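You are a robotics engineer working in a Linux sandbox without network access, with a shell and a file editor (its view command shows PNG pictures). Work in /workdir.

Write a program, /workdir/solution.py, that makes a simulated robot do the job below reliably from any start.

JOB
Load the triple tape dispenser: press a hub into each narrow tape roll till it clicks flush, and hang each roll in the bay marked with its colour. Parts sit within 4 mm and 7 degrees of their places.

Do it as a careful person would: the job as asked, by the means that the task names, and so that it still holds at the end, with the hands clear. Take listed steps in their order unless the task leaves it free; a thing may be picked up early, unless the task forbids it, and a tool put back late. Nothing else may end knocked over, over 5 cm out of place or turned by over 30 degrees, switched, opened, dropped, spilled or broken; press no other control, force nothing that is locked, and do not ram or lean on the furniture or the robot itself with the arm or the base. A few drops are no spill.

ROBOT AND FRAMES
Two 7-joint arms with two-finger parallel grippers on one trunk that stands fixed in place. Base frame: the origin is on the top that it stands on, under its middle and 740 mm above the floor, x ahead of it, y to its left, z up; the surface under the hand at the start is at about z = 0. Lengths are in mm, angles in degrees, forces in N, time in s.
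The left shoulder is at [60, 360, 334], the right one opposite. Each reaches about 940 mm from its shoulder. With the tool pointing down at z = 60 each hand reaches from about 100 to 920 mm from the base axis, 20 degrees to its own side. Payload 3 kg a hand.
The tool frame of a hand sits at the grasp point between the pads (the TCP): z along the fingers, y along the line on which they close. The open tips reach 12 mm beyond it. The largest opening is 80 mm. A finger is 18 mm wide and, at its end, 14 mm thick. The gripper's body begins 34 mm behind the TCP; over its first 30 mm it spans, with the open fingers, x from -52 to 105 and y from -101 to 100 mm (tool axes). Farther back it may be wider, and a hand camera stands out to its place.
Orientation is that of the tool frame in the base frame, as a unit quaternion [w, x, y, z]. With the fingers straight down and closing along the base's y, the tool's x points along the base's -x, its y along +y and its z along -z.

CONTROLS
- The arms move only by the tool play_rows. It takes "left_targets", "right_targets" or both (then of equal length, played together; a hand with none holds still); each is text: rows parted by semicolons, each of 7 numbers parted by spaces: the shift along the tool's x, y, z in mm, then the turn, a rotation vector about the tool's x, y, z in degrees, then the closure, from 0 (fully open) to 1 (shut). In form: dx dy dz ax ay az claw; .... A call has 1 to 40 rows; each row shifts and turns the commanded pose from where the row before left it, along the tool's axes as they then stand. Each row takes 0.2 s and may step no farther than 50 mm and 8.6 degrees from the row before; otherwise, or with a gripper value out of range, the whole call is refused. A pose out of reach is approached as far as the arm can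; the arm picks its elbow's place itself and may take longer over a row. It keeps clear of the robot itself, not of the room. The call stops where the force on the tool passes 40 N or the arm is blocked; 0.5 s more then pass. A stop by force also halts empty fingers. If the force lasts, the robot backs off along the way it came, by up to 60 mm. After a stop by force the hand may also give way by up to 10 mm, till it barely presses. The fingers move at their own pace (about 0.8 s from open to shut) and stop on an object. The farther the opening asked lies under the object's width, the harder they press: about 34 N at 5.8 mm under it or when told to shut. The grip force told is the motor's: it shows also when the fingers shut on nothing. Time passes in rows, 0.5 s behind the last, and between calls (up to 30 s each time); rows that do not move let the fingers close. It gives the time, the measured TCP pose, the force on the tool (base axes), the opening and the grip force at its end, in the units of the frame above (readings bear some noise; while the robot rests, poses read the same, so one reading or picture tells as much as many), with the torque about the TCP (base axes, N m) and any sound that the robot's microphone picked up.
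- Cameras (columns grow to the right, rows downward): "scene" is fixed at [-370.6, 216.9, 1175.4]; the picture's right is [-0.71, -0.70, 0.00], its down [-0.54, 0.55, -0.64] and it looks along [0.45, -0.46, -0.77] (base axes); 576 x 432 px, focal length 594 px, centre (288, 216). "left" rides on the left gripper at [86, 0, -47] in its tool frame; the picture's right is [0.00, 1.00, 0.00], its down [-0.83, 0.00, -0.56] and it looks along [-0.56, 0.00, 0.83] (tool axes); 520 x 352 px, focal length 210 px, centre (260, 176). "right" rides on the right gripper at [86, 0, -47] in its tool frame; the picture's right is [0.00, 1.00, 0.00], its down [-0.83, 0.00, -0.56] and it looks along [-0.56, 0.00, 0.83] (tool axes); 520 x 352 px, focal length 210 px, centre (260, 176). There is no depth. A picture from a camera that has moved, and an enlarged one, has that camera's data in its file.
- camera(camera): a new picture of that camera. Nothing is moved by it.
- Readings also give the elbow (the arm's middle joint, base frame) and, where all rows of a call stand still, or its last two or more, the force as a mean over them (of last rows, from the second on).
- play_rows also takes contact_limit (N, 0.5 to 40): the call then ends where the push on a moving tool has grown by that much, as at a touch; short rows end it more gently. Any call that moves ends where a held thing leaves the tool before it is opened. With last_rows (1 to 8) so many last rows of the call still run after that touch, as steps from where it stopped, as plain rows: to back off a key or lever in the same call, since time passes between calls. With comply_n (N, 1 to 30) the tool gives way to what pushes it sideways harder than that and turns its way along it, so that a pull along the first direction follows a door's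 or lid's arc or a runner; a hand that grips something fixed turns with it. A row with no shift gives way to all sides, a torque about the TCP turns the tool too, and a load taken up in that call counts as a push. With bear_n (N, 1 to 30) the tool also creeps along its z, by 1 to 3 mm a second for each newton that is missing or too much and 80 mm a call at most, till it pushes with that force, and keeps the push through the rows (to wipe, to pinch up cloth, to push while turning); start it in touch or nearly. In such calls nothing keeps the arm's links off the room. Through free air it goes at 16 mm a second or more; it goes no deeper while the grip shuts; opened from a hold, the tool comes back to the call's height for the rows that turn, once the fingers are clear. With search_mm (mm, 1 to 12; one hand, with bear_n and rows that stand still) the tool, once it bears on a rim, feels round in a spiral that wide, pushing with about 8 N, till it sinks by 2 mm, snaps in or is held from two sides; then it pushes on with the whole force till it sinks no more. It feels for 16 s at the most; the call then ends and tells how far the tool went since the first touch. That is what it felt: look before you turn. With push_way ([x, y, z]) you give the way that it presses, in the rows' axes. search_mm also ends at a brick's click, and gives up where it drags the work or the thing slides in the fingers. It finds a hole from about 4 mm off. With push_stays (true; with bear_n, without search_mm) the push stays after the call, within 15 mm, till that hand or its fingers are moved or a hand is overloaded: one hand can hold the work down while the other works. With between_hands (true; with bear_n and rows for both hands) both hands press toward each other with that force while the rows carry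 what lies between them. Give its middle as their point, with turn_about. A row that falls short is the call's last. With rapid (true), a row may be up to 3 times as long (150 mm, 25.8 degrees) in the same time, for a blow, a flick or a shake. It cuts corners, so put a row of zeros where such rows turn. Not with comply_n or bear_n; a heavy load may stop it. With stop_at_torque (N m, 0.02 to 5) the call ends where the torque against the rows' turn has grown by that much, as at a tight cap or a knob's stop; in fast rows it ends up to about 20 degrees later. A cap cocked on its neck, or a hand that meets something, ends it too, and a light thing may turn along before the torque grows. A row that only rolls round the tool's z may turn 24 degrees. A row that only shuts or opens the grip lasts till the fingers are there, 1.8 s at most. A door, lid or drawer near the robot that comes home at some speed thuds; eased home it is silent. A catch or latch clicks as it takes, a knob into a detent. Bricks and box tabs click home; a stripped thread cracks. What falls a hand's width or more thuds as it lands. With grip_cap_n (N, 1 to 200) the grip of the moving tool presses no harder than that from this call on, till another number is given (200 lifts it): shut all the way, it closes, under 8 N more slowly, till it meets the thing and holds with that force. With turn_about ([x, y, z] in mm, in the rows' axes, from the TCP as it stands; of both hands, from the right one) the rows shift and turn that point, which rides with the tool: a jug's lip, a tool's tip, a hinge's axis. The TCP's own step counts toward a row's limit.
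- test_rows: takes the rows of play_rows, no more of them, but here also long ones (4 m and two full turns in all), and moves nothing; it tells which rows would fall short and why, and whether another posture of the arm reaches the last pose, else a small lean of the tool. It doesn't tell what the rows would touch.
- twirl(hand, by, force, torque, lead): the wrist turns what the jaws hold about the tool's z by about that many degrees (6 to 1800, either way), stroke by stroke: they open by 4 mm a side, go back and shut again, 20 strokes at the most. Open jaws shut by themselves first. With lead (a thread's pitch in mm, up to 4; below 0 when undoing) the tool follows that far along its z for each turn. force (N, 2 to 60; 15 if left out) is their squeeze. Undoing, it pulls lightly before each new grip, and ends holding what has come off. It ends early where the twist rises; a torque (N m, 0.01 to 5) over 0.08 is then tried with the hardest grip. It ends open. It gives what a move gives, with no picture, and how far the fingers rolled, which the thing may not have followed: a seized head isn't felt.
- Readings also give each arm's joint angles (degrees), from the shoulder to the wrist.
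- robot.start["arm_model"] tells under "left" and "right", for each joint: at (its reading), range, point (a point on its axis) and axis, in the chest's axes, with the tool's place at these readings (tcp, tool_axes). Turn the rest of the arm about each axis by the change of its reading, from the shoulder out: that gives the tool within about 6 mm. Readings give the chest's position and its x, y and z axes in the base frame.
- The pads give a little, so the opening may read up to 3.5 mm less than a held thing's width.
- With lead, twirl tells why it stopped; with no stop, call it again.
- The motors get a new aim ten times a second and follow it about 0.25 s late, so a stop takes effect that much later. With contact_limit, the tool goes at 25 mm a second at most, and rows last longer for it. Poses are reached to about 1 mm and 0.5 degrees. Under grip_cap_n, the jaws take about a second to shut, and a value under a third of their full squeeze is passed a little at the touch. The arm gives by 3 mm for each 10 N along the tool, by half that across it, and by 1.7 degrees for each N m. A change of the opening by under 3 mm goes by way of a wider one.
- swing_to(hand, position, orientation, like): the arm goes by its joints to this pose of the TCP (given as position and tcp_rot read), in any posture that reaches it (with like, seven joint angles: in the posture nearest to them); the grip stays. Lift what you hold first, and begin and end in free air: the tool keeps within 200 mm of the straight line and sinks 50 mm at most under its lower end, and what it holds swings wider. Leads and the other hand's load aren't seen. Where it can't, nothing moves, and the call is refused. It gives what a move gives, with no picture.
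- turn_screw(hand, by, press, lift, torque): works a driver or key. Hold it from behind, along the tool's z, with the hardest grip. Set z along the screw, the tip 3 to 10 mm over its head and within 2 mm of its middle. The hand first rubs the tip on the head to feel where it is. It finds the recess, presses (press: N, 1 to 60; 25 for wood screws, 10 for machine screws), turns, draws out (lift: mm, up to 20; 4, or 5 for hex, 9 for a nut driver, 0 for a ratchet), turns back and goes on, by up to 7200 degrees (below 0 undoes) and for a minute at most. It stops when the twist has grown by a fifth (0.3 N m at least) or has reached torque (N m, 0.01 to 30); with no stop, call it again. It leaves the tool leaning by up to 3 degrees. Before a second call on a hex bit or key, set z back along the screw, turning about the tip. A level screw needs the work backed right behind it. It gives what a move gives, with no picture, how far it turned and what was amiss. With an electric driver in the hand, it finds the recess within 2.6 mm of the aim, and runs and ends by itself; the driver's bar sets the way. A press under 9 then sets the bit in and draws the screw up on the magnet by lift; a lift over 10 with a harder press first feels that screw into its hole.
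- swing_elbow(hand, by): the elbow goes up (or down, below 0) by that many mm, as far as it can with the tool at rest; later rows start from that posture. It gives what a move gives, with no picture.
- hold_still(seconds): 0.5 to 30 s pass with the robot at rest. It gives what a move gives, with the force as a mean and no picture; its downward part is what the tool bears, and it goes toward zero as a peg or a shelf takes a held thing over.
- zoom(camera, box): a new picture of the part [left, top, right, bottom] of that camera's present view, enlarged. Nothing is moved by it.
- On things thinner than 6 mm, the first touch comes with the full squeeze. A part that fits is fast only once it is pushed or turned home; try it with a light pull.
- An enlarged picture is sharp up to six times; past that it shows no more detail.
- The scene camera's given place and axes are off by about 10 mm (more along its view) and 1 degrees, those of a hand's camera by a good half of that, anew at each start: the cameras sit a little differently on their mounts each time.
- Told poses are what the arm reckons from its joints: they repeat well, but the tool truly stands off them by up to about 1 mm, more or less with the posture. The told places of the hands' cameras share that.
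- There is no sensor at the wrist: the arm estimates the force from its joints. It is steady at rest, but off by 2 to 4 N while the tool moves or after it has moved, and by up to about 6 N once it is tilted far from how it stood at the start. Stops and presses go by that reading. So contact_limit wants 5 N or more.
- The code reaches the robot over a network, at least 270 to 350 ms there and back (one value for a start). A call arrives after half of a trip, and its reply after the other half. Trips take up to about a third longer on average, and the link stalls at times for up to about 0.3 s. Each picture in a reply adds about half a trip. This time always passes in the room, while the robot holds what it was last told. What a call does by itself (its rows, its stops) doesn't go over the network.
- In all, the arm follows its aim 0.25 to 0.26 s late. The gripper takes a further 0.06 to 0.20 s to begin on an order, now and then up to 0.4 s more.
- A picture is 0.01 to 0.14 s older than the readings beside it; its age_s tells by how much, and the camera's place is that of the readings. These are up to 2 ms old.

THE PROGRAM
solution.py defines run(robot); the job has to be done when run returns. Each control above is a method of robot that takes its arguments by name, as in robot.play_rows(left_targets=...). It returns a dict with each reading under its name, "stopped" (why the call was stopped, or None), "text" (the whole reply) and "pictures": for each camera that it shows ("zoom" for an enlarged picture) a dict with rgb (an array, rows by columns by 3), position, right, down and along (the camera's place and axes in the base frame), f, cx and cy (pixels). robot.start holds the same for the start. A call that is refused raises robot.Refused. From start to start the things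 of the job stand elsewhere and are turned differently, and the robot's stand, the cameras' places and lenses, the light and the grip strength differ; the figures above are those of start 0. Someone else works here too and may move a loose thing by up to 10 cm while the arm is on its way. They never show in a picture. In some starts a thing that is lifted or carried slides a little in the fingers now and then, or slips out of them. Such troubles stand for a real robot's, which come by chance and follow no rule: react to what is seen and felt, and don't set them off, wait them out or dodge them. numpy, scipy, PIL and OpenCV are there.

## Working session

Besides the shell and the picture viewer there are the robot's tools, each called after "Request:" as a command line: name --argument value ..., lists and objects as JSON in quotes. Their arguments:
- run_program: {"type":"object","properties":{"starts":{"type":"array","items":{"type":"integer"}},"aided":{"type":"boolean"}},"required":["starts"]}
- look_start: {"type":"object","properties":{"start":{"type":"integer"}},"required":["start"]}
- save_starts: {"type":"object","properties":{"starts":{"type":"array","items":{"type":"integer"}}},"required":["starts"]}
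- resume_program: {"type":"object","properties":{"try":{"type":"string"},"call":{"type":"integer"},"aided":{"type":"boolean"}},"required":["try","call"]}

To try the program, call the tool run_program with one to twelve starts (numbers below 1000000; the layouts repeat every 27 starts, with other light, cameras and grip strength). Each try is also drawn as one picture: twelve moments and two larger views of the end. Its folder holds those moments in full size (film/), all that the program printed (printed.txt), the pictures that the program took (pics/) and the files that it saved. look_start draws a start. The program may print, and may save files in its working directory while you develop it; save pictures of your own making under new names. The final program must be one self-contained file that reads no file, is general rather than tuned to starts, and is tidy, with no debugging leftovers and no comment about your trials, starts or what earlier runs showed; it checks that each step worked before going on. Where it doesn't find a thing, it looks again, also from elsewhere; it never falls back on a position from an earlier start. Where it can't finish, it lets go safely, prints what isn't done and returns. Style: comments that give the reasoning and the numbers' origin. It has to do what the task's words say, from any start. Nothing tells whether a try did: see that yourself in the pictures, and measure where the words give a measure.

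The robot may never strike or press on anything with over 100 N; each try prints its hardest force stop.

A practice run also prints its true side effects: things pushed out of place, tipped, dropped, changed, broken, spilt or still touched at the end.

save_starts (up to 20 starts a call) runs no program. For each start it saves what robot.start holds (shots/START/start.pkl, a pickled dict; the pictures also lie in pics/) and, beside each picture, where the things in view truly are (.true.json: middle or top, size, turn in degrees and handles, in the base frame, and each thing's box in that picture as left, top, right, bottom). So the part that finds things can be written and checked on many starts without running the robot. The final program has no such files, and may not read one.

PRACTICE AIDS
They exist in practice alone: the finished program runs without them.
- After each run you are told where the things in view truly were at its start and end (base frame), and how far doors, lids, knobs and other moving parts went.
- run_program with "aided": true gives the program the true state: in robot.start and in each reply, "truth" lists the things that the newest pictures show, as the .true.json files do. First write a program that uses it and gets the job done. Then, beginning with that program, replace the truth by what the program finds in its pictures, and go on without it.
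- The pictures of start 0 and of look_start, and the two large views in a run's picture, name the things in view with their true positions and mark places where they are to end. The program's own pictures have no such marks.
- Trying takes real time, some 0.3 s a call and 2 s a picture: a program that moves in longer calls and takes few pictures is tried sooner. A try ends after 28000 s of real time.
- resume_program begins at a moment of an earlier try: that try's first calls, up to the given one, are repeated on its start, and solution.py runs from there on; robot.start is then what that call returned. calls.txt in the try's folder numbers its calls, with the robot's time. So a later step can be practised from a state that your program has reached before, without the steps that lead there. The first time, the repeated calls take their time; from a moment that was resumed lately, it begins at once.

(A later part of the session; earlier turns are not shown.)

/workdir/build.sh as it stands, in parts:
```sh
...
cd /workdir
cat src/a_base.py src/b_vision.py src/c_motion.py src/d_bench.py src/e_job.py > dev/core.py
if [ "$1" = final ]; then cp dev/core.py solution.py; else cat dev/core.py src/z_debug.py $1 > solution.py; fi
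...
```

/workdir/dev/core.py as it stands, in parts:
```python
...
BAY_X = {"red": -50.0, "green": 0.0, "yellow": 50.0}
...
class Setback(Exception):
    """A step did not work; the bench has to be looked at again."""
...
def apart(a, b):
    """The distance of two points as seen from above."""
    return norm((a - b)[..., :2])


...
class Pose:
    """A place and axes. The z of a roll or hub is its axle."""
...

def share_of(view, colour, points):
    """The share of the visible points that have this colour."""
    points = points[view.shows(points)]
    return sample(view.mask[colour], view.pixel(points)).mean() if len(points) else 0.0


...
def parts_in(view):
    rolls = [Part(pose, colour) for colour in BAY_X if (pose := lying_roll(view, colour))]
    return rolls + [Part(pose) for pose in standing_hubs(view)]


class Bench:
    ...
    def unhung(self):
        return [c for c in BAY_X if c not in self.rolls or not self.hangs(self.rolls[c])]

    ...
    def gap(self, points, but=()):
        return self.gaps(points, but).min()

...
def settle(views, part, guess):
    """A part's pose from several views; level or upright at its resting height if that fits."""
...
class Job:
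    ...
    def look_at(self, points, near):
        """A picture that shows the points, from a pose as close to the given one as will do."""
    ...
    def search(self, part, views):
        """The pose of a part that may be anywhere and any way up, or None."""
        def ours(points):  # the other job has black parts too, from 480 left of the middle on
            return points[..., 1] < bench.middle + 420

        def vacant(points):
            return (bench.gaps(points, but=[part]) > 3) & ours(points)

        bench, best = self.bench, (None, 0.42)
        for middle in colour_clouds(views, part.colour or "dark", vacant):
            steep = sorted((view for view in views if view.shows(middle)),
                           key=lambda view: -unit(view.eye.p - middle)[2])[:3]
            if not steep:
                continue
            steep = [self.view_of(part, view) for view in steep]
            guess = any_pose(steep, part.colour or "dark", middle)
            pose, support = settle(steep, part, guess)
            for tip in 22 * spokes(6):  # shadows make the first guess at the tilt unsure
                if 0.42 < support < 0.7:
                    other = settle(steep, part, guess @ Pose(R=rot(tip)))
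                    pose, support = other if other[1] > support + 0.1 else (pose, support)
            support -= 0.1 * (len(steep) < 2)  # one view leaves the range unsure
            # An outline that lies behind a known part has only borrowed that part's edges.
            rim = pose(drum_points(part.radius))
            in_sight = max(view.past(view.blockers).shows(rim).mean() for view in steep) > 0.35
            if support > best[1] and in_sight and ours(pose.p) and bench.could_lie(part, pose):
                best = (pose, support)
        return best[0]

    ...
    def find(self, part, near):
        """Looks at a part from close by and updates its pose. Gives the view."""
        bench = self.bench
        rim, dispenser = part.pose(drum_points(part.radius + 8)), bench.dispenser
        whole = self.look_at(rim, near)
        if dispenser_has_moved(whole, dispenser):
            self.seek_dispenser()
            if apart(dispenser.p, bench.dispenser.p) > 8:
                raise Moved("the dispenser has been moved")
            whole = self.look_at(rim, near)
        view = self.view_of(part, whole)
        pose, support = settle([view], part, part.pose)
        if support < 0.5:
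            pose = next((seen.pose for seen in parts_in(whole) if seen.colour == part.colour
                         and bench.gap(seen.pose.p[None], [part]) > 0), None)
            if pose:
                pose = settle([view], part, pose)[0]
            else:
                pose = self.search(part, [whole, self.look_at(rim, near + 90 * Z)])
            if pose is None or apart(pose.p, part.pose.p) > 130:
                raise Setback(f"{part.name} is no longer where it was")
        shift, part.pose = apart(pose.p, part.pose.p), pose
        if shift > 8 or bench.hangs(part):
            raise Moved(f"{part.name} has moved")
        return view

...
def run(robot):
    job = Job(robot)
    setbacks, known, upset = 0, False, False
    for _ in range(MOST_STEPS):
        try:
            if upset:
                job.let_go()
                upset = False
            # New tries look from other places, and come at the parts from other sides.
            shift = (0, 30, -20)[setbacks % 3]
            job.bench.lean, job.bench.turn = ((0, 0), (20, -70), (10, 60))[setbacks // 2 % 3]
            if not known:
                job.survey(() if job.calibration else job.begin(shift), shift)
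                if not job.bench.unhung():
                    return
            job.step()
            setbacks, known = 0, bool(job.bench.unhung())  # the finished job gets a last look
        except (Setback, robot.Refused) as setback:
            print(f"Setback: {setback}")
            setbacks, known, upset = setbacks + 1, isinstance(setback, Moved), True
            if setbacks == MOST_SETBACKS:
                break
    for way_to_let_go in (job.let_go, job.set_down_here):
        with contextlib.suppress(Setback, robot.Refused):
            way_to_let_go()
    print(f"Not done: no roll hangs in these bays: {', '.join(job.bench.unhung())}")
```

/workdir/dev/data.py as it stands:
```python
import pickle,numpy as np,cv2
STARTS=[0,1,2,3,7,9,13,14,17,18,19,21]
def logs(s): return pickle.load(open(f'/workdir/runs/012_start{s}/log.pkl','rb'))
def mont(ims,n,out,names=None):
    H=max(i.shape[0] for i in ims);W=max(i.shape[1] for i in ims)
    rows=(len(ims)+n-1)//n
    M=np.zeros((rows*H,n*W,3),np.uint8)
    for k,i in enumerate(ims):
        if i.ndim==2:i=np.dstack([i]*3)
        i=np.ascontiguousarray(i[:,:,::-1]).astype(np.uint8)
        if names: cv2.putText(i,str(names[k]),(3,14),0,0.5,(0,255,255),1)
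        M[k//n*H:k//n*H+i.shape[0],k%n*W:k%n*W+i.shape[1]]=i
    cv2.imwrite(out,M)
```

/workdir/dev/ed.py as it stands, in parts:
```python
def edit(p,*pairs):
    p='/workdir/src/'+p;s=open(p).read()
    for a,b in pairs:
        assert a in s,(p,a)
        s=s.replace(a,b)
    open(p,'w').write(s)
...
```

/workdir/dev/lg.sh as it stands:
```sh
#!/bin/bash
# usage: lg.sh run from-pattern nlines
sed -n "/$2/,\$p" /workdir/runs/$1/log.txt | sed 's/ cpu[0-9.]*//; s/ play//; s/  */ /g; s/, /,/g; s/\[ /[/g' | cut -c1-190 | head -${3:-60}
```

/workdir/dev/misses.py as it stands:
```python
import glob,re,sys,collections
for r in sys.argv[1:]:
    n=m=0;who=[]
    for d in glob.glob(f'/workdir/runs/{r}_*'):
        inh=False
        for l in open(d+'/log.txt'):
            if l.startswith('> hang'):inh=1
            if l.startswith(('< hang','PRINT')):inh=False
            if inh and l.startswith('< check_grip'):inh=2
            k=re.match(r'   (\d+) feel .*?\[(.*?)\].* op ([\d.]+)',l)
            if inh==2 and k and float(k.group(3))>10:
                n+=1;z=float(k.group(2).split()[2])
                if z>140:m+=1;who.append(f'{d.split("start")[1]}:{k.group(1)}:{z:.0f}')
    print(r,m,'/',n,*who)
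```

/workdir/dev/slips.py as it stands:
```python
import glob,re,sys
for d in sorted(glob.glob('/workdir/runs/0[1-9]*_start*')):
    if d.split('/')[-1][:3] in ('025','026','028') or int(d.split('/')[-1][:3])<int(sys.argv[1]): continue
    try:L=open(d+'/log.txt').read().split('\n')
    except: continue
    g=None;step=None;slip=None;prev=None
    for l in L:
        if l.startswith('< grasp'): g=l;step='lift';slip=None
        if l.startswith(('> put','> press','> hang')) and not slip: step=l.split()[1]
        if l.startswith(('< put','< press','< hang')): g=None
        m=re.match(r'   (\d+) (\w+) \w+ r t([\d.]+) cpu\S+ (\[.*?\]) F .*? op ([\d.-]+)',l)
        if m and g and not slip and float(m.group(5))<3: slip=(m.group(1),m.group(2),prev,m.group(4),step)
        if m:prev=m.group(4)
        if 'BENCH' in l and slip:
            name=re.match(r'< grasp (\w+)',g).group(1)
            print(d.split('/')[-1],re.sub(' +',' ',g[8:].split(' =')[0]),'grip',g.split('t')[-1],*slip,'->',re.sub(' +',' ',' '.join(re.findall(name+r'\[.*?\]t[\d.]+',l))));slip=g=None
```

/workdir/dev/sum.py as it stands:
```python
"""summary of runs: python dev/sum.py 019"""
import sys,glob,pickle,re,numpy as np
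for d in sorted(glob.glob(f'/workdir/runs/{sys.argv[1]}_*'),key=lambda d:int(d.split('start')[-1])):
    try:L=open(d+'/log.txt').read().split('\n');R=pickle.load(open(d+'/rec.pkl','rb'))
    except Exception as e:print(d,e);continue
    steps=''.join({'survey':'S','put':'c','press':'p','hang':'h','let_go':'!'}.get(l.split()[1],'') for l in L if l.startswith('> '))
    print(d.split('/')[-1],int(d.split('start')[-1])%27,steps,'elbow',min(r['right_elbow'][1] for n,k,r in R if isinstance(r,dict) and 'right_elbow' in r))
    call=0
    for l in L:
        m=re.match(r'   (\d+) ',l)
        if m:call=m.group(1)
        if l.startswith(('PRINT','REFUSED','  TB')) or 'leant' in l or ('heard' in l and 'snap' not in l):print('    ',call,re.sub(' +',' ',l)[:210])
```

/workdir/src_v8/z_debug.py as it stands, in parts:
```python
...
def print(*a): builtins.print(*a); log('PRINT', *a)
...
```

Request:
run_program --starts '[324,325,326,327,328,329,330,331,332,333,334,335]'

```text
start 324: the program ran to its end; ended at 526 s after 225 calls; force stops 0; side effects: none; picture: runs/034_start324/film.png
truly, at the start (base frame, mm): triple tape dispenser middle [322.0, -369.0, 46.0], turned -93.0 degrees; narrow red tape roll middle [341.0, -743.0, 24.0], turned -157.0 degrees; narrow green tape roll middle [108.0, -695.0, 21.0], turned 140.0 degrees; narrow yellow tape roll middle [132.0, -533.0, 20.0], turned 171.0 degrees; tape hub middle [454.0, -171.0, 21.0], turned -79.0 degrees; tape hub middle [129.0, -137.0, 21.0], turned 93.0 degrees; tape hub middle [253.0, -214.0, 24.0], turned 90.0 degrees; steel roller middle [300.0, 13.0, 23.0], turned 90.0 degrees; steel roller middle [300.0, 75.0, 23.0], turned 90.0 degrees; tape roll board middle [264.0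, -643.0, 6.0], turned -104.0 degrees; roller board middle [300.0, 75.0, 7.0], turned -90.0 degrees; hub board middle [300.0, -160.0, 6.0], turned -90.0 degrees; rubber roller middle [300.0, 137.0, 23.0], turned 90.0 degrees; thumb nut middle [450.0, 245.0, 8.0], turned 90.0 degrees; tape loading leaflet middle [614.0, -370.0, 133.0], turned -90.0 degrees
truly, at the end (base frame, mm): triple tape dispenser middle [322.0, -369.0, 46.0], turned -93.0 degrees; narrow red tape roll middle [359.0, -320.0, 70.0], turned 177.0 degrees; narrow green tape roll middle [357.0, -370.0, 70.0], turned 177.0 degrees; narrow yellow tape roll middle [354.0, -421.0, 70.0], turned 177.0 degrees; tape hub middle [359.0, -320.0, 70.0], turned 177.0 degrees; tape hub middle [354.0, -421.0, 70.0], turned -3.0 degrees; tape hub middle [357.0, -370.0, 70.0], turned 177.0 degrees; hub board middle [300.0, -160.0, 6.0], turned -90.0 degrees; tape loading leaflet middle [614.0, -370.0, 133.0], turned -90.0 degrees; steel roller middle [300.0, 13.0, 23.0], turned 90.0 degrees

start 325: the program ran to its end; ended at 605 s after 274 calls; force stops 0; side effects: none; picture: runs/034_start325/film.png
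truly, at the start (base frame, mm): triple tape dispenser middle [266.0, -153.0, 46.0], turned -87.0 degrees; narrow red tape roll middle [373.0, -588.0, 24.0], turned -133.0 degrees; narrow green tape roll middle [196.0, -554.0, 21.0], turned -52.0 degrees; narrow yellow tape roll middle [262.0, -374.0, 24.0], turned -173.0 degrees; tape hub middle [194.0, 107.0, 24.0], turned 95.0 degrees; tape hub middle [293.0, 62.0, 24.0], turned 95.0 degrees; tape hub middle [205.0, 0.0, 24.0], turned 95.0 degrees; tape loading leaflet middle [591.0, -70.0, 133.0], turned -85.0 degrees; tape roll board middle [341.0, -462.0, 6.0], turned -93.0 degrees
truly, at the end (base frame, mm): triple tape dispenser middle [266.0, -153.0, 46.0], turned -87.0 degrees; narrow red tape roll middle [298.0, -103.0, 70.0], turned 3.0 degrees; narrow green tape roll middle [302.0, -152.0, 70.0], turned -177.0 degrees; narrow yellow tape roll middle [305.0, -203.0, 70.0], turned -177.0 degrees; tape hub middle [298.0, -103.0, 70.0], turned -177.0 degrees; tape hub middle [302.0, -152.0, 70.0], turned 3.0 degrees; tape hub middle [305.0, -203.0, 70.0], turned -177.0 degrees; tape loading leaflet middle [591.0, -70.0, 133.0], turned -85.0 degrees; hub board middle [246.0, 58.0, 6.0], turned -85.0 degrees; steel roller middle [300.0, 213.0, 23.0], turned 90.0 degrees
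Setback: the right hand did not get there (stopped in row 1 (right hand): the held thing left the tool; the commanded pose is now the measured one)
Setback: the right hand did not get there (stopped in row 1 (right hand): the held thing left the tool; the commanded pose is now the measured one)

start 326: the program ran to its end; ended at 605 s after 273 calls; force stops 0; side effects: none; picture: runs/034_start326/film.png
truly, at the start (base frame, mm): triple tape dispenser middle [268.0, 19.0, 46.0], turned -87.0 degrees; narrow red tape roll middle [465.0, -282.0, 24.0], turned 6.0 degrees; narrow green tape roll middle [330.0, -408.0, 20.0], turned -56.0 degrees; narrow yellow tape roll middle [288.0, -182.0, 24.0], turned -162.0 degrees; tape hub middle [257.0, 318.0, 24.0], turned 78.0 degrees; tape hub middle [337.0, 245.0, 24.0], turned 78.0 degrees; tape hub middle [234.0, 212.0, 24.0], turned 78.0 degrees; tape loading leaflet middle [614.0, 30.0, 133.0], turned -90.0 degrees; steel roller middle [300.0, 413.0, 23.0], turned 90.0 degrees; tape roll board middle [357.0, -243.0, 6.0], turned -82.0 degrees; hub board middle [292.0, 255.0, 6.0], turned -102.0 degrees; steel roller middle [300.0, 475.0, 23.0], turned 90.0 degrees
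truly, at the end (base frame, mm): triple tape dispenser middle [268.0, 19.0, 46.0], turned -87.0 degrees; narrow red tape roll middle [300.0, 71.0, 70.0], turned -177.0 degrees; narrow green tape roll middle [304.0, 22.0, 70.0], turned 4.0 degrees; narrow yellow tape roll middle [306.0, -30.0, 70.0], turned 4.0 degrees; tape hub middle [306.0, -30.0, 70.0], turned -176.0 degrees; tape hub middle [304.0, 22.0, 70.0], turned -176.0 degrees; tape hub middle [300.0, 71.0, 70.0], turned -177.0 degrees; tape loading leaflet middle [614.0, 30.0, 133.0], turned -90.0 degrees; hub board middle [292.0, 255.0, 6.0], turned -102.0 degrees; steel roller middle [300.0, 413.0, 23.0], turned 90.0 degrees
Setback: the right hand did not get there (stopped in row 7 (right hand): the held thing left the tool; the commanded pose is now the measured one)
Setback: the right hand did not get there (stopped in row 5 (right hand): the held thing left the tool; the commanded pose is now the measured one)
Setback: the right hand did not get there (stopped in row 11 (right hand): the held thing left the tool; the commanded pose is now the measured one)

start 327: the program ran to its end; ended at 642 s after 285 calls; force stops 0; side effects: none; picture: runs/034_start327/film.png
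truly, at the start (base frame, mm): triple tape dispenser middle [197.0, 30.0, 46.0], turned 96.0 degrees; narrow red tape roll middle [357.0, -179.0, 24.0], turned -110.0 degrees; narrow green tape roll middle [289.0, -386.0, 22.0], turned -101.0 degrees; narrow yellow tape roll middle [144.0, -208.0, 20.0], turned 151.0 degrees; tape hub middle [151.0, 250.0, 21.0], turned 176.0 degrees; tape hub middle [351.0, 267.0, 24.0], turned 87.0 degrees; tape hub middle [255.0, 217.0, 24.0], turned 87.0 degrees; tape loading leaflet middle [563.0, 107.0, 133.0], turned -90.0 degrees; steel roller middle [300.0, 413.0, 23.0], turned 90.0 degrees; hub board middle [304.0, 269.0, 6.0], turned -93.0 degrees; steel roller middle [300.0, 475.0, 23.0], turned 90.0 degrees; roller board middle [300.0, 475.0, 7.0], turned -90.0 degrees; rubber roller middle [300.0, 537.0, 23.0], turned 90.0 degrees
truly, at the end (base frame, mm): triple tape dispenser middle [197.0, 30.0, 46.0], turned 96.0 degrees; narrow red tape roll middle [168.0, -23.0, 70.0], turned -174.0 degrees; narrow green tape roll middle [163.0, 26.0, 70.0], turned -174.0 degrees; narrow yellow tape roll middle [157.0, 76.0, 70.0], turned 6.0 degrees; tape hub middle [157.0, 76.0, 70.0], turned -174.0 degrees; tape hub middle [168.0, -23.0, 70.0], turned 6.0 degrees; tape hub middle [163.0, 26.0, 70.0], turned 6.0 degrees; tape loading leaflet middle [563.0, 107.0, 133.0], turned -90.0 degrees; hub board middle [304.0, 269.0, 6.0], turned -93.0 degrees; steel roller middle [300.0, 413.0, 23.0], turned 90.0 degrees
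Setback: the right hand did not get there (stopped in row 1 (right hand): the held thing left the tool; the commanded pose is now the measured one)
Setback: the yellow roll has moved
Setback: the right hand did not get there (stopped in row 6 (right hand): the held thing left the tool; the commanded pose is now the measured one)

start 328: the program ran to its end; ended at 539 s after 237 calls; force stops 0; side effects: none; picture: runs/034_start328/film.png
truly, at the start (base frame, mm): triple tape dispenser middle [326.0, -352.0, 46.0], turned -91.0 degrees; narrow red tape roll middle [404.0, -512.0, 24.0], turned -83.0 degrees; narrow green tape roll middle [269.0, -761.0, 20.0], turned 103.0 degrees; narrow yellow tape roll middle [119.0, -550.0, 19.0], turned -130.0 degrees; tape hub middle [197.0, -66.0, 24.0], turned 87.0 degrees; tape hub middle [288.0, -124.0, 24.0], turned 87.0 degrees; tape hub middle [192.0, -174.0, 24.0], turned 87.0 degrees; tape loading leaflet middle [582.0, -325.0, 133.0], turned -90.0 degrees; tape roll board middle [286.0, -602.0, 6.0], turned -89.0 degrees; steel roller middle [300.0, 13.0, 23.0], turned 90.0 degrees
truly, at the end (base frame, mm): triple tape dispenser middle [326.0, -352.0, 46.0], turned -91.0 degrees; narrow red tape roll middle [361.0, -304.0, 70.0], turned -1.0 degrees; narrow green tape roll middle [361.0, -352.0, 70.0], turned -1.0 degrees; narrow yellow tape roll middle [359.0, -403.0, 70.0], turned -1.0 degrees; tape hub middle [361.0, -352.0, 70.0], turned -1.0 degrees; tape hub middle [361.0, -304.0, 70.0], turned 179.0 degrees; tape hub middle [359.0, -403.0, 70.0], turned 179.0 degrees; tape loading leaflet middle [582.0, -325.0, 133.0], turned -90.0 degrees; hub board middle [241.0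, -122.0, 6.0], turned -93.0 degrees; steel roller middle [300.0, 13.0, 23.0], turned 90.0 degrees; tape roll board middle [286.0, -602.0, 6.0], turned -89.0 degrees

start 329: the program ran to its end; ended at 638 s after 297 calls; force stops 0; side effects: none; picture: runs/034_start329/film.png
truly, at the start (base frame, mm): triple tape dispenser middle [355.0, 28.0, 46.0], turned -96.0 degrees; narrow red tape roll middle [426.0, -324.0, 24.0], turned 5.0 degrees; narrow green tape roll middle [250.0, -377.0, 20.0], turned 43.0 degrees; narrow yellow tape roll middle [268.0, -149.0, 24.0], turned -178.0 degrees; tape hub middle [257.0, 323.0, 24.0], turned 76.0 degrees; tape hub middle [335.0, 248.0, 24.0], turned 76.0 degrees; tape hub middle [231.0, 218.0, 24.0], turned 76.0 degrees; tape loading leaflet middle [598.0, -30.0, 133.0], turned -88.0 degrees; tape roll board middle [318.0, -227.0, 6.0], turned -98.0 degrees; steel roller middle [300.0, 413.0, 23.0], turned 90.0 degrees; hub board middle [289.0, 259.0, 6.0], turned -104.0 degrees; steel roller middle [300.0, 475.0, 23.0], turned 90.0 degrees; roller board middle [300.0, 475.0, 7.0], turned -90.0 degrees; rubber roller middle [300.0, 537.0, 23.0], turned 90.0 degrees
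truly, at the end (base frame, mm): triple tape dispenser middle [355.0, 28.0, 46.0], turned -96.0 degrees; narrow red tape roll middle [395.0, 75.0, 70.0], turned 174.0 degrees; narrow green tape roll middle [390.0, 25.0, 70.0], turned 175.0 degrees; narrow yellow tape roll middle [385.0, -25.0, 70.0], turned -6.0 degrees; tape hub middle [385.0, -25.0, 70.0], turned 174.0 degrees; tape hub middle [390.0, 25.0, 70.0], turned 175.0 degrees; tape hub middle [395.0, 75.0, 70.0], turned 174.0 degrees; hub board middle [289.0, 259.0, 6.0], turned -104.0 degrees; tape loading leaflet middle [598.0, -30.0, 133.0], turned -88.0 degrees; steel roller middle [300.0, 413.0, 23.0], turned 90.0 degrees; tape roll board middle [318.0, -227.0, 6.0], turned -98.0 degrees
Setback: the right hand did not get there (stopped in row 1 (right hand): the held thing left the tool; the commanded pose is now the measured one)
Setback: the green roll has slipped out of the hand
Setback: the right hand did not get there (stopped in row 8 (right hand): the held thing left the tool; the commanded pose is now the measured one)
Setback: the right hand did not get there (stopped in row 21 (right hand): the held thing left the tool; the commanded pose is now the measured one)

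start 330: the program ran to its end; ended at 467 s after 206 calls; force stops 0; side effects: none; picture: runs/034_start330/film.png
truly, at the start (base frame, mm): triple tape dispenser middle [309.0, 30.0, 46.0], turned -81.0 degrees; narrow red tape roll middle [408.0, -264.0, 24.0], turned -69.0 degrees; narrow green tape roll middle [280.0, -375.0, 24.0], turned 122.0 degrees; narrow yellow tape roll middle [205.0, -224.0, 24.0], turned -143.0 degrees; tape hub middle [251.0, 328.0, 24.0], turned 86.0 degrees; tape hub middle [341.0, 267.0, 24.0], turned 86.0 degrees; tape hub middle [243.0, 220.0, 24.0], turned 86.0 degrees; tape loading leaflet middle [591.0, 57.0, 133.0], turned -85.0 degrees; tape roll board middle [291.0, -259.0, 6.0], turned -63.0 degrees; steel roller middle [300.0, 413.0, 23.0], turned 90.0 degrees; hub board middle [294.0, 271.0, 6.0], turned -94.0 degrees; steel roller middle [300.0, 475.0, 23.0], turned 90.0 degrees
truly, at the end (base frame, mm): triple tape dispenser middle [309.0, 30.0, 46.0], turned -81.0 degrees; narrow red tape roll middle [336.0, 85.0, 70.0], turned 9.0 degrees; narrow green tape roll middle [344.0, 35.0, 70.0], turned -171.0 degrees; narrow yellow tape roll middle [351.0, -14.0, 70.0], turned -171.0 degrees; tape hub middle [336.0, 85.0, 70.0], turned -171.0 degrees; tape hub middle [351.0, -14.0, 70.0], turned 9.0 degrees; tape hub middle [344.0, 35.0, 70.0], turned -171.0 degrees; tape loading leaflet middle [591.0, 57.0, 133.0], turned -85.0 degrees; hub board middle [294.0, 271.0, 6.0], turned -94.0 degrees; steel roller middle [300.0, 413.0, 23.0], turned 90.0 degrees

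start 331: the program ran to its end; ended at 606 s after 273 calls; force stops 0; side effects: none; picture: runs/034_start331/film.png
truly, at the start (base frame, mm): triple tape dispenser middle [282.0, -351.0, 46.0], turned -90.0 degrees; narrow red tape roll middle [331.0, -535.0, 24.0], turned -104.0 degrees; narrow green tape roll middle [169.0, -732.0, 21.0], turned -91.0 degrees; narrow yellow tape roll middle [124.0, -535.0, 21.0], turned 56.0 degrees; tape hub middle [267.0, -95.0, 24.0], turned 90.0 degrees; tape hub middle [461.0, -258.0, 21.0], turned 179.0 degrees; tape hub middle [267.0, -203.0, 24.0], turned 90.0 degrees; tape roll board middle [264.0, -598.0, 6.0], turned -89.0 degrees; tape loading leaflet middle [615.0, -397.0, 133.0], turned -91.0 degrees; hub board middle [314.0, -149.0, 6.0], turned -90.0 degrees; steel roller middle [300.0, 13.0, 23.0], turned 90.0 degrees; steel roller middle [300.0, 75.0, 23.0], turned 90.0 degrees; roller board middle [300.0, 75.0, 7.0], turned -90.0 degrees; rubber roller middle [300.0, 137.0, 23.0], turned 90.0 degrees
truly, at the end (base frame, mm): triple tape dispenser middle [282.0, -351.0, 46.0], turned -90.0 degrees; narrow red tape roll middle [317.0, -299.0, 70.0], turned 0.0 degrees; narrow green tape roll middle [316.0, -352.0, 70.0], turned 180.0 degrees; narrow yellow tape roll middle [316.0, -400.0, 70.0], turned -180.0 degrees; tape hub middle [317.0, -299.0, 70.0], turned 180.0 degrees; tape hub middle [316.0, -352.0, 70.0], turned 180.0 degrees; tape hub middle [316.0, -400.0, 70.0], turned -180.0 degrees; hub board middle [314.0, -149.0, 6.0], turned -90.0 degrees; tape loading leaflet middle [615.0, -397.0, 133.0], turned -91.0 degrees; steel roller middle [300.0, 13.0, 23.0],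 turned 90.0 degrees
Setback: the red roll has moved
Setback: the red roll has moved
Setback: the yellow roll has moved

start 332: the program ran to its end; ended at 630 s after 285 calls; force stops 0; side effects: none; picture: runs/034_start332/film.png
truly, at the start (base frame, mm): triple tape dispenser middle [333.0, 42.0, 46.0], turned 90.0 degrees; narrow red tape roll middle [415.0, -176.0, 24.0], turned 44.0 degrees; narrow green tape roll middle [239.0, -316.0, 21.0], turned -3.0 degrees; narrow yellow tape roll middle [237.0, -140.0, 22.0], turned 143.0 degrees; tape hub middle [276.0, 306.0, 24.0], turned 94.0 degrees; tape hub middle [374.0, 259.0, 24.0], turned 94.0 degrees; tape hub middle [284.0, 198.0, 24.0], turned 94.0 degrees; tape loading leaflet middle [613.0, -68.0, 133.0], turned -89.0 degrees; steel roller middle [300.0, 413.0, 23.0], turned 90.0 degrees; steel roller middle [300.0, 475.0, 23.0], turned 90.0 degrees; tape roll board middle [372.0, -213.0, 6.0], turned -90.0 degrees; roller board middle [300.0, 475.0, 7.0], turned -90.0 degrees; rubber roller middle [300.0, 537.0, 23.0], turned 90.0 degrees; hub board middle [327.0, 256.0, 6.0], turned -86.0 degrees; thumb nut middle [450.0, 645.0, 8.0], turned 90.0 degrees
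truly, at the end (base frame, mm): triple tape dispenser middle [333.0, 42.0, 46.0], turned 90.0 degrees; narrow red tape roll middle [298.0, -8.0, 70.0], turned 0.0 degrees; narrow green tape roll middle [298.0, 42.0, 70.0], turned 180.0 degrees; narrow yellow tape roll middle [298.0, 94.0, 70.0], turned 0.0 degrees; tape hub middle [298.0, 42.0, 70.0], turned 180.0 degrees; tape hub middle [298.0, 94.0, 70.0], turned 180.0 degrees; tape hub middle [298.0, -8.0, 70.0], turned -180.0 degrees; hub board middle [327.0, 257.0, 6.0], turned -86.0 degrees; tape loading leaflet middle [613.0, -68.0, 133.0], turned -89.0 degrees; steel roller middle [300.0, 413.0, 23.0], turned 90.0 degrees; tape roll board middle [372.0, -213.0, 6.0], turned -90.0 degrees
Setback: the fingers met something on the way to a hub
Setback: the right hand did not get there (stopped in row 7 (right hand): the held thing left the tool; the commanded pose is now the measured one)
Setback: the right hand did not get there (stopped in row 7 (right hand): the held thing left the tool; the commanded pose is now the measured one)

start 333: the program ran to its end; ended at 582 s after 256 calls; force stops 0; side effects: none; picture: runs/034_start333/film.png
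truly, at the start (base frame, mm): triple tape dispenser middle [310.0, -329.0, 46.0], turned -90.0 degrees; narrow red tape roll middle [291.0, -540.0, 24.0], turned 62.0 degrees; narrow green tape roll middle [178.0, -728.0, 22.0], turned -175.0 degrees; narrow yellow tape roll middle [95.0, -600.0, 24.0], turned 98.0 degrees; tape hub middle [173.0, -31.0, 24.0], turned 84.0 degrees; tape hub middle [261.0, -94.0, 24.0], turned 84.0 degrees; tape hub middle [162.0, -138.0, 24.0], turned 84.0 degrees; tape loading leaflet middle [545.0, -254.0, 133.0], turned -90.0 degrees; tape roll board middle [197.0, -587.0, 6.0], turned -88.0 degrees
truly, at the end (base frame, mm): triple tape dispenser middle [310.0, -329.0, 46.0], turned -90.0 degrees; narrow red tape roll middle [345.0, -280.0, 70.0], turned 0.0 degrees; narrow green tape roll middle [345.0, -330.0, 70.0], turned 0.0 degrees; narrow yellow tape roll middle [345.0, -380.0, 70.0], turned 180.0 degrees; tape hub middle [345.0, -330.0, 70.0], turned -180.0 degrees; tape hub middle [345.0, -280.0, 70.0], turned 0.0 degrees; tape hub middle [345.0, -380.0, 70.0], turned 0.0 degrees; tape loading leaflet middle [545.0, -254.0, 133.0], turned -90.0 degrees; hub board middle [214.0, -89.0, 6.0], turned -96.0 degrees

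start 334: the program ran to its end; ended at 534 s after 247 calls; force stops 0; side effects: none; picture: runs/034_start334/film.png
truly, at the start (base frame, mm): triple tape dispenser middle [296.0, -265.0, 46.0], turned -83.0 degrees; narrow red tape roll middle [432.0, -529.0, 24.0], turned -13.0 degrees; narrow green tape roll middle [229.0, -691.0, 20.0], turned 123.0 degrees; narrow yellow tape roll middle [187.0, -517.0, 19.0], turned 13.0 degrees; tape hub middle [336.0, 24.0, 24.0], turned 93.0 degrees; tape hub middle [434.0, -24.0, 24.0], turned 93.0 degrees; tape hub middle [343.0, -84.0, 24.0], turned 93.0 degrees; tape loading leaflet middle [618.0, -264.0, 133.0], turned -89.0 degrees; hub board middle [387.0, -27.0, 6.0], turned -87.0 degrees; tape roll board middle [349.0, -567.0, 6.0], turned -94.0 degrees; steel roller middle [300.0, 113.0, 23.0], turned 90.0 degrees
truly, at the end (base frame, mm): triple tape dispenser middle [296.0, -265.0, 46.0], turned -83.0 degrees; narrow red tape roll middle [325.0, -210.0, 70.0], turned -173.0 degrees; narrow green tape roll middle [331.0, -261.0, 70.0], turned 8.0 degrees; narrow yellow tape roll middle [337.0, -310.0, 70.0], turned -173.0 degrees; tape hub middle [331.0, -261.0, 70.0], turned -172.0 degrees; tape hub middle [325.0, -210.0, 70.0], turned -173.0 degrees; tape hub middle [337.0, -310.0, 70.0], turned -173.0 degrees; tape loading leaflet middle [618.0, -264.0, 133.0], turned -89.0 degrees; hub board middle [387.0, -27.0, 6.0], turned -87.0 degrees; steel roller middle [300.0, 113.0, 23.0], turned 90.0 degrees

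start 335: the program ran to its end; ended at 603 s after 272 calls; force stops 0; side effects: none; picture: runs/034_start335/film.png
truly, at the start (base frame, mm): triple tape dispenser middle [308.0, -314.0, 46.0], turned -89.0 degrees; narrow red tape roll middle [397.0, -668.0, 24.0], turned -17.0 degrees; narrow green tape roll middle [174.0, -741.0, 20.0], turned 135.0 degrees; narrow yellow tape roll middle [140.0, -549.0, 19.0], turned -38.0 degrees; tape hub middle [267.0, -35.0, 24.0], turned 95.0 degrees; tape hub middle [365.0, -82.0, 24.0], turned 95.0 degrees; tape hub middle [276.0, -143.0, 24.0], turned 95.0 degrees; tape loading leaflet middle [557.0, -261.0, 133.0], turned -94.0 degrees; hub board middle [318.0, -85.0, 6.0], turned -85.0 degrees
truly, at the end (base frame, mm): triple tape dispenser middle [308.0, -314.0, 46.0], turned -89.0 degrees; narrow red tape roll middle [342.0, -262.0, 70.0], turned 1.0 degrees; narrow green tape roll middle [343.0, -313.0, 70.0], turned 1.0 degrees; narrow yellow tape roll middle [343.0, -362.0, 70.0], turned -179.0 degrees; tape hub middle [342.0, -262.0, 70.0], turned 1.0 degrees; tape hub middle [343.0, -313.0, 70.0], turned -179.0 degrees; tape hub middle [343.0, -362.0, 70.0], turned -179.0 degrees; tape loading leaflet middle [557.0, -261.0, 133.0], turned -94.0 degrees; hub board middle [318.0, -85.0, 6.0], turned -85.0 degrees; steel roller middle [250.0, 63.0, 23.0], turned 90.0 degrees
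Setback: the right hand did not get there (stopped in row 5 (right hand): the held thing left the tool; the commanded pose is now the measured one)
Setback: the red roll has moved
Setback: the right hand did not get there (stopped in row 5 (right hand): the held thing left the tool; the commanded pose is now the measured one)
```

```bash
cd /workdir && rm -rf src_v8 && cp -r src src_v8 && python dev/sum.py 034 | cut -c1-130 | grep -v "did not get there"; python dev/misses.py 034; python dev/slips.py 34 | cut -c1-200 | grep "t90"; n=$(grep -n "fingers met" runs/034_start332/log.txt | head -1 | cut -d: -f1); sed -n "$((n-18)),$((n+5))p" runs/034_start332/log.txt | sed 's/  */ /g' | cut -c1-200
```

```text
034_start324 0 ScccpppchchchS elbow -583.0
034_start325 1 Scccpppchc!Sc!SchchS elbow -492.1
034_start326 2 Sccp!Spppchch!Sch!ShS elbow -420.1
     231  231 go play r t525.5 cpu0.0 [315.2, -40.4, 252.6] F [-1, 1, 2] op 0.0 q [42, -7, 16, 137, -15, 70, 59] ['heard: thud', '
034_start327 3 Sccc!Scpppch!h!SchchchS elbow -439.0
     149 PRINT Setback: the yellow roll has moved
034_start328 4 ScccpppchchchS elbow -566.8
     215 REFUSED swing_to it found no way there; nothing moved
034_start329 5 Sc!Sc!Sccppp!Spchchc!SchS elbow -424.9
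     64 PRINT Setback: the green roll has slipped out of the hand
     245  245 go play r t535.4 cpu0.8 [329.7, -154.8, 160.4] F [-1, 4, 1] op 0.0 q [47, -18, -12, 171, 15, 22, -69] ['heard: thud'
034_start330 6 SccpppchchchS elbow -443.1
034_start331 7 S!!cccpppchchch!chS elbow -567.0
     33 PRINT Setback: the red roll has moved
     39 PRINT Setback: the red roll has moved
     229 PRINT Setback: the yellow roll has moved
034_start332 8 Scccpp!Sppchc!Schch!ShS elbow -409.2
     87 PRINT Setback: the fingers met something on the way to a hub
034_start333 9 ScccpppchchchS elbow -539.9
034_start334 10 ScccpppchchchS elbow -552.1
034_start335 11 Scccppp!Sch!h!SchchS elbow -548.1
     158 PRINT Setback: the red roll has moved
034 3 / 39 334:199:191 326:257:193 331:200:199
034_start326 yellow[ 388.9 -207.1 66. ]t90.0 grip 89.8 231 go [389.1, -208.2, 166.6] [315.2, -40.4, 252.6] lift -> yellow[ 375.4 -145.1 66. ]t90.0
034_start327 yellow[ 199.1 -176.5 66. ]t90.0 grip 90.0 160 go [209.0, -152.1, 110.1] [211.1, -146.5, 153.0] lift -> yellow[211.7 -81.7 52.2]t59.0
034_start332 red[ 334.6 -167.5 66. ]t90.0 grip 89.9 249 go [351.7, -103.3, 193.1] [303.7, -16.9, 249.4] lift -> red[ 352.3 -107.2 66. ]t90.0
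 78 feel play r t197.6 cpu0.3 [432.7, -212.3, 43.4] F [0, -2, 2] op 9.2 q [29, 16, -6, 154, 7, 11, 7] 
> push_home red[ 432.8 -212.5 24. ]t0.0
 79 push_home play r t200.1 cpu0.0 [433.3, -212.0, 42.3] F [-3, -3, 14] op 9.2 q [30, 16, -6, 153, 7, 11, 7] ['heard: snap']
 80 push_home play r t201.1 cpu0.0 [433.3, -212.2, 42.3] F [1, -2, 3] op 9.2 q [29, 16, -6, 153, 7, 11, 7] 
 81 jaws play r t202.4 cpu0.0 [432.1, -212.3, 40.9] F [-1, -1, 1] op 28.1 q [29, 17, -6, 154, 7, 11, 7] 
 82 go play r t203.8 cpu0.0 [433.0, -212.4, 90.7] F [-2, -1, 0] op 28.1 q [31, 7, -9, 155, 2, 19, 10] 
< push_home red[ 432.8 -212.5 24. ]t0.0 = None grip None
< press hub[ 432. -212.2 22.5]t0.6 red[ 432.8 -212.5 24. ]t0.0 = None grip None
> press hub[275.5 304.3 26.8]t43.4 green[ 311.9 -282.8 25.7]t0.0 P[-9.7 0. 16.9]t30.0
> grasp hub[275.5 304.3 26.8]t43.4 P[-9.7 0. 16.9]t30.0
 83 go play r t211.0 cpu1.7 [296.6, 305.2, 173.4] F [-1, -2, 0] op 28.1 q [61, 34, 11, 98, -7, 39, 14] 
 84 camera
 fit find 1 hub_outline [P[275.1 305.7 22. ]t44.9,0.54]
 85 go play r t213.6 cpu0.2 [252.0, 269.7, 74.6] F [0, 0, 0] op 28.1 q [61, 37, 12, 117, 5, 6, 33] 
 86 camera
 fit grasp 2 hub_outline [P[273.3 299.8 29.7]t43.7,0.52]
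 fit grasp 1 hub_outline [P[273.2 300.1 29.7]t43.6,0.47]
 87 feel play r t217.1 cpu0.2 [259.2, 291.9, 51.5] F [-2, -2, 2] op 28.1 q [79, 42, -6, 107, 1, 16, 49] ["stopped in row 9 (right hand): the force on the tool changed by as much as was asked; the comm
PRINT Setback: the fingers met something on the way to a hub
> let_go
 88 g hold r t218.9 cpu0.0 [259.4, 291.8, 51.8] F [-1, -1, 0] op 28.1 q [79, 42, -6, 107, 1, 16, 49] 
 89 jaws play r t220.1 cpu0.0 [259.4, 291.8, 51.7] F [-1, -1, 0] op 36.3 q [79, 42, -6, 107, 1, 16, 49] 
 90 go play r t221.6 cpu0.0 [257.4, 287.6, 101.0] F [-1, -1, -1] op 36.3 q [80, 35, -7, 110, 0, 20, 49] 
< let_go = None grip None
```

```bash
cd /workdir && dev/lg.sh 034_start332 '^CAL' 60 | grep -v " go r" | cut -c1-250 | head -45; python dev/rp.py 034_start332 84 86 21 23
```

```text
CAL [-0.36,-6.14,-13.41,-0.07,0.09,0.5] [-0.1 0.7 0.1] TOOL [-0.004,44.241,87.519,26.764,26.82,-87.092]
> survey [V,V,V,V,V,V] 0
 20 camera
 22 travel swin r t51.9 [384.5,-144.3,320.5] F [1,1,1] op 79.9 q [32,-7,2,126,0,91,0] 
 24 camera
> gather {} []
< gather = [a hub] grip None
 26 camera
> gather {} []
> search a hub [V,V,V,V,V,V,V,V,V]
 fit search 3 hub_outline [P[373.7 258.7 25.2]t0.7,1.00]
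 fit search 3 hub_outline [P[373.8 259.1 24. ]t0.0,1.00]
 fit search 3 hub_outline [P[275.5 304.3 26.8]t43.4,0.83]
 fit search 3 hub_outline [P[3.3 -1.2 76.8]t37.1,0.21]
 fit search 3 hub_outline [P[373.3 259.3 24. ]t2.2,0.77]
 fit search 3 hub_outline [P[373.7 258.6 24. ]t0.0,1.00]
< search a hub = P[275.5 304.3 26.8]t43.4 grip None
< gather = [] grip None
CAL [-0.35,-5.96,-13.58,-0.01,0.08,0.53] [-0.1 0.7 0.1] TOOL [-0.004,44.241,87.519,26.764,26.82,-87.092]
< survey = None grip None
 BENCH [red[415.2 -176.5 24. ]t0.0,green[238.8 -316.1 21.2]t9.3,yellow[236.9 -139.7 22.6]t11.5,hub[283.9 198.1 24. ]t0.0,hub[373.8 259.3 24. ]t0.0,hub[275.5 304.3 26.8]t43.4] P[332.7 41.9 0.
> grasp red[415.2 -176.5 24. ]t0.0 P[0. -46. 4.]t0.0
 27 jaws r t82.6 [248.9,166.5,320.0] F [2,-1,1] op 35.6 q [48,8,15,111,28,73,60] 
 29 camera
 fit find 1 outline [P[414.7 -176.2 24.6]t0.7,0.96]
 fit find 1 outline [P[414.9 -176.1 24. ]t0.0,0.95]
 31 camera
 fit grasp 2 outline [P[414.7 -176.2 24.6]t0.4,0.91]
 fit grasp 2 outline [P[415. -176.1 24. ]t0.0,0.90]
 fit grasp 1 outline [P[415. -176.1 24.3]t0.1,0.84]
 32 feel r t92.6 [379.7,-146.5,27.5] F [0,1,0] op 35.6 q [35,18,-1,156,2,6,-18] 
 33 jaws r t94.1 [379.7,-146.5,27.7] F [0,1,0] op 16.2 q [35,18,-1,156,2,6,-18] 
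< grasp red[415. -176.1 24. ]t0.0 = None grip P[-0.1 -46.1 3.8]t0.2
> put P[432.8 -212.1 24. ]t0.0
 36 camera
> check_grip V
 fit check_grip 1 outline [P[433.6 -211. 73.3]t0.9,0.79]
 fit check_grip 1 outline [P[433.6 -211. 73.3]t0.9,0.76]
 fit check_grip 1 outline [P[433.6 -211. 73.3]t0.9,0.80]
 fit check_grip 1 outline [P[433.6 -210.9 73.3]t0.9,0.77]
< check_grip = None grip P[-0. -45.4 3.4]t1.2
 37 feel r t101.5 [417.2,-169.8,28.1] F [0,-1,0] op 16.2 q [34,20,-4,153,8,8,3] 
 38 jaws r t102.7 [417.4,-169.7,26.8] F [0,-1,0] op 36.3 q [34,20,-4,153,8,8,3] 
< put = None grip None
> grasp yellow[236.9 -139.7 22.6]t11.5 P[-0.9 -46. 4.9]t10.0Traceback (most recent call last):
  File "/workdir/dev/rp.py", line 24, in <module>
    R,view=load(sys.argv[1]);I=list(map(int,sys.argv[2:]));mont([np.clip((view(i).raw/255)**.75*290,0,255) for i in I],min(len(I),2 if len(I)<5 else 3),'/tmp/a.png',I)
                                                                          ~~~~^^^
  File "/workdir/dev/rp.py", line 14, in view
    v=View(R[i][2]['pictures']['right'],Pose(r['right_position'],Rotation.from_quat([x,y,z,w]).as_matrix()),r['right_opening']);raw or v.correct(*cal);v.raw=R[i][2]['pictures']['right']['rgb'];v.truth=R[i][2].get('truth');return v
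           ~~~~~~~~~~~~~~~~~~~^^^^^^^^^
KeyError: 'right'
```

```bash
cd /workdir && python dev/rp.py 034_start332 24 26 84 86; cat dev/t_gather.py
```

```text
"""replays the surveys of recorded runs through gather"""
import sys,glob;sys.path.insert(0,'/workdir/dev')
from rp import *
from multiprocessing import Pool
def one(run):
    R,view=load(run);L=open(f'/workdir/runs/{run}/log.txt').read().split('\n');S=[];cur=None;pressed=set();out=[]
    j=Job.__new__(Job);j.held=j.grip=None;b=j.bench=Bench();first=[]
    for l in L:
        if l.startswith('> survey'):cur=first[-6:] if not S else [];S.append([cur,set(pressed),None])
        elif l.startswith('< push_home'):pressed.add(re.match(r'< push_home ([a-z]+)',l).group(1))
        elif 'BENCH' in l:S[-1][2]=l
        elif l.startswith(('< survey','> let_go')):cur=None
        elif m:=re.match(r'   (\d+) camera',l):(first if cur is None else cur).append(int(m.group(1)))
    for k,(I,pr,B) in enumerate(S):
        b.pressed=set(pr);b.filled=set(pr);seen={};lead=6 if k==0 else 1 if pr else 0;earlier=b.parts();miss=['?']
        for n,i in enumerate(I):
            v=view(i);seen[v]=parts_in(v)
            if n>lead and not (miss:=j.gather(seen,earlier,n-lead>1)):break
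        old=[np.array(x.split(),float) for x in re.findall(r'(?:red|green|yellow|hub)\[(.*?)\]',B or '')]
        dev=max([min(norm(p.pose.p-o) for o in old) for p in b.parts()] or [0]) if old else -1
        if miss or n+1!=len(I) or abs(dev)>1.5 or dev<0:out.append(f'{run} S{k}@{I[0]} {n+1}/{len(I)} {miss} dev{dev:.1f}')
    return out
if __name__=='__main__':
    runs=[d.split('/')[-1] for a in sys.argv[1:] for d in sorted(glob.glob(f'/workdir/runs/{a}*'))]
    for o in Pool(2).imap(one,runs):
        for s in o:print(s,flush=True)
```

View /tmp/a.png

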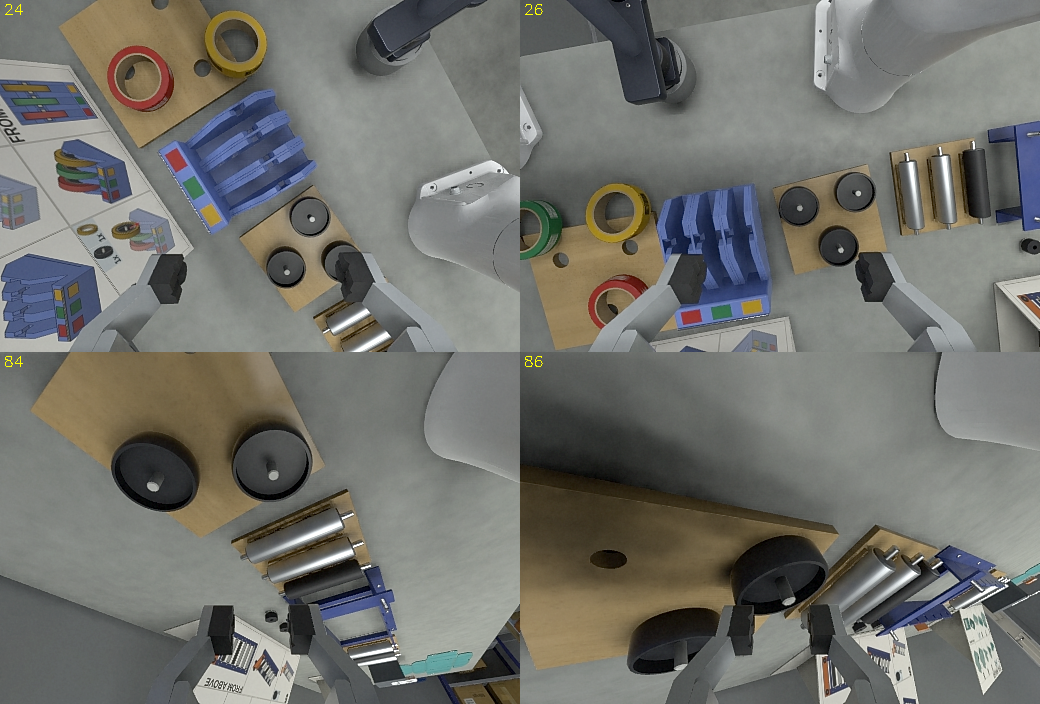

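```bash
cd /workdir && cat > /tmp/e5.py <<'EOF'
import sys; sys.path.insert(0,'/workdir/dev')
from ed import *
edit('e_job.py',
('''            pose, support = settle(steep, part, guess)
            for tip''','''            # A disc seen at a slant looks the same tipped either way, so level is tried too.
            pose, support = best_fit(settle(steep, part, first) for first in (Pose(guess.p), guess))
            for tip'''),
('''        if support < 0.5:
            pose = next((seen.pose for seen in parts_in(whole) if seen.colour == part.colour
                         and bench.gap(seen.pose.p[None], [part]) > 0), None)
            if pose:
                pose = settle([view], part, pose)[0]
            else:
                pose = self.search(part, [whole, self.look_at(rim, near + 90 * Z)])
            if pose is None or apart(pose.p, part.pose.p) > 130:
                raise Setback(f"{part.name} is no longer where it was")
''','''        if support < 0.7:
            others = [settle([view], part, seen.pose) for seen in parts_in(whole)
                      if seen.colour == part.colour and apart(seen.pose.p, part.pose.p) < 130
                      and bench.gap(seen.pose.p[None], [part]) > 0]
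            pose, support = best_fit([(pose, support), *others])
        if support < 0.5:
            pose = self.search(part, [whole, self.look_at(rim, near + 90 * Z)])
        if pose is None or apart(pose.p, part.pose.p) > 130:  # someone may move it by up to 100
            raise Setback(f"{part.name} is no longer where it was")
'''))
edit('b_vision.py',('''def share_of(view''','''def best_fit(fits):
    return max(fits, key=lambda fitted: fitted[1])


def share_of(view'''))
EOF
python /tmp/e5.py; ./build.sh; awk 'length>100' dev/core.py; cat dev/t_search.py; export OMP_NUM_THREADS=1; time python dev/t_gather.py 034_start332
```

```text
1935 solution.py
import sys,time;sys.path.insert(0,'/workdir/dev')
from rp import *
from multiprocessing import Pool
D=pickle.load(open('/workdir/dev/search.pkl','rb'))
def setup(d,k):
    V=[]
    for x in d['V']:v=View(x['pic'],Pose(*x['tool']),x['op']);v.eye=Pose(*x['eye']);v.raw=x['pic']['rgb'];V.append(v)
    j=Job.__new__(Job);j.held=j.grip=None;b=j.bench=Bench();c=np.array(d['T'][k]['centre'])
    for i,t in enumerate(d['T']):
        P=Pose(t['centre'],rot(t['yaw']*Z));n=t['name']
        if 'disp' in n:b.move_dispenser(P+-46*Z)
        elif 'loading leaflet' in n:b.leaflet=Pose(t['centre'],rot((t['yaw']+90)*Z))@Pose([-94,0,-133])
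        elif ('narrow' in n or n=='tape hub') and norm(P.p-c)>4:
            if 45<t['tilt']<135:P=Pose(P.p,frame(P.R[:,1],Z))
            if 'narrow' in n:b.rolls[n.split()[1]]=Part(P,n.split()[1])
            else:b.hubs.append(Part(P))
    t=d['T'][k];return j,V,Part(None,t['name'].split()[1] if 'narrow' in t['name'] else None),t
def one(a):
    d=D[a[0]];j,V,part,t=setup(d,a[1]);o='';res='none';t0=time.time()
    for n in range(3,len(V)+1):
        p=j.search(part,V[:n])
        if p:
            e=norm(p.p-t['centre']);et=abs(p.tilt-min(t['tilt'],180-t['tilt']));res='ok' if e<5 and et<7 else 'poor' if e<25 else 'wrong';o=f'{p.p-t["centre"]} dt{et:.0f}';break
    return res,n,f"{a} {d['run']}@{d['I'][0]} {part.colour} {t['centre']} t{t['tilt']} n{n}/{len(V)} {res} {o}",(time.time()-t0)/(n-2)
if __name__=='__main__':
    O=Pool(2).map(one,[(i,k) for i,d in enumerate(D) for k in d['odd']],1)
    for r,n,s,_ in O:
        if r!='ok':print(s)
    print(collections.Counter(o[0] for o in O),np.mean([o[1] for o in O if o[0]=='ok']),np.mean([o[3] for o in O]))
034_start332 S0@6 9/9 [] dev3.1
real	0m32.781s
user	0m31.764s
sys	0m0.732s
```

```bash
cd /workdir && export OMP_NUM_THREADS=1; time python dev/t_search.py 2>&1 | tail -25 | cut -c1-200
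```

```text
(9, 2) 020_start2@24 green [330.0, -408.0, 20.0] t8 n3/3 none 
(12, 2) 021_start29@264 green [415.0, -267.0, 66.0] t90 n3/7 poor [ 2.2 -1.5 -6.8] dt2
(26, 2) 021_start39@22 green [240.0, -510.0, 20.0] t9 n3/3 none 
(89, 1) 028_start105@146 red [633.0, -532.0, 54.0] t90 n5/5 none 
(90, 1) 028_start105@185 red [633.0, -532.0, 54.0] t90 n3/7 wrong [ 30.4 -86.1 -18.8] dt8
(119, 2) 028_start83@188 green [650.0, -265.0, 54.0] t90 n4/4 none 
(125, 3) 028_start88@267 yellow [447.0, -609.0, 21.0] t10 n3/3 poor [5.5 1.6 2.9] dt1
(130, 2) 028_start93@21 green [240.0, -510.0, 20.0] t9 n3/3 none 
(132, 2) 028_start93@229 green [686.0, -322.0, 54.0] t90 n8/8 none 
(147, 2) 029_start137@21 green [330.0, -408.0, 20.0] t8 n3/3 none 
(153, 4) 029_start143@250 None [377.0, -358.0, 33.0] t164 n3/4 wrong [-33.6  -4.8  27.2] dt28
(154, 4) 029_start143@271 None [377.0, -358.0, 33.0] t164 n3/3 wrong [-33.3  -6.5  23.9] dt22
(157, 4) 029_start146@127 None [429.0, -252.0, 38.0] t66 n3/4 poor [-0.4  0.5  0.3] dt17
(158, 4) 029_start146@225 None [429.0, -252.0, 38.0] t66 n3/4 poor [-0.8  0.   0.7] dt17
(160, 4) 029_start150@81 None [381.0, -494.0, 21.0] t164 n3/3 none 
Counter({'ok': 186, 'none': 8, 'poor': 4, 'wrong': 3}) 3.1344086021505375 2.347170995400715
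real	4m38.322s
user	6m52.783s
sys	0m6.094s
```

```bash
cd /workdir && cat > /tmp/e6.py <<'EOF'
import sys; sys.path.insert(0,'/workdir/dev')
from ed import *
edit('e_job.py',
('''    print(f"Not done: no roll hangs in these bays: {', '.join(job.bench.unhung())}")
''','''    left = [f"press a hub into the {c} roll" for c in BAY_X if c not in job.bench.pressed]
    left += [f"hang the {c} roll" for c in job.bench.unhung()]
    print(f"Not done: {', '.join(left) or 'the last look at the bays'}")
'''))
EOF
python /tmp/e6.py; ./build.sh; awk 'length>100' dev/core.py
```

```text
1937 solution.py
```

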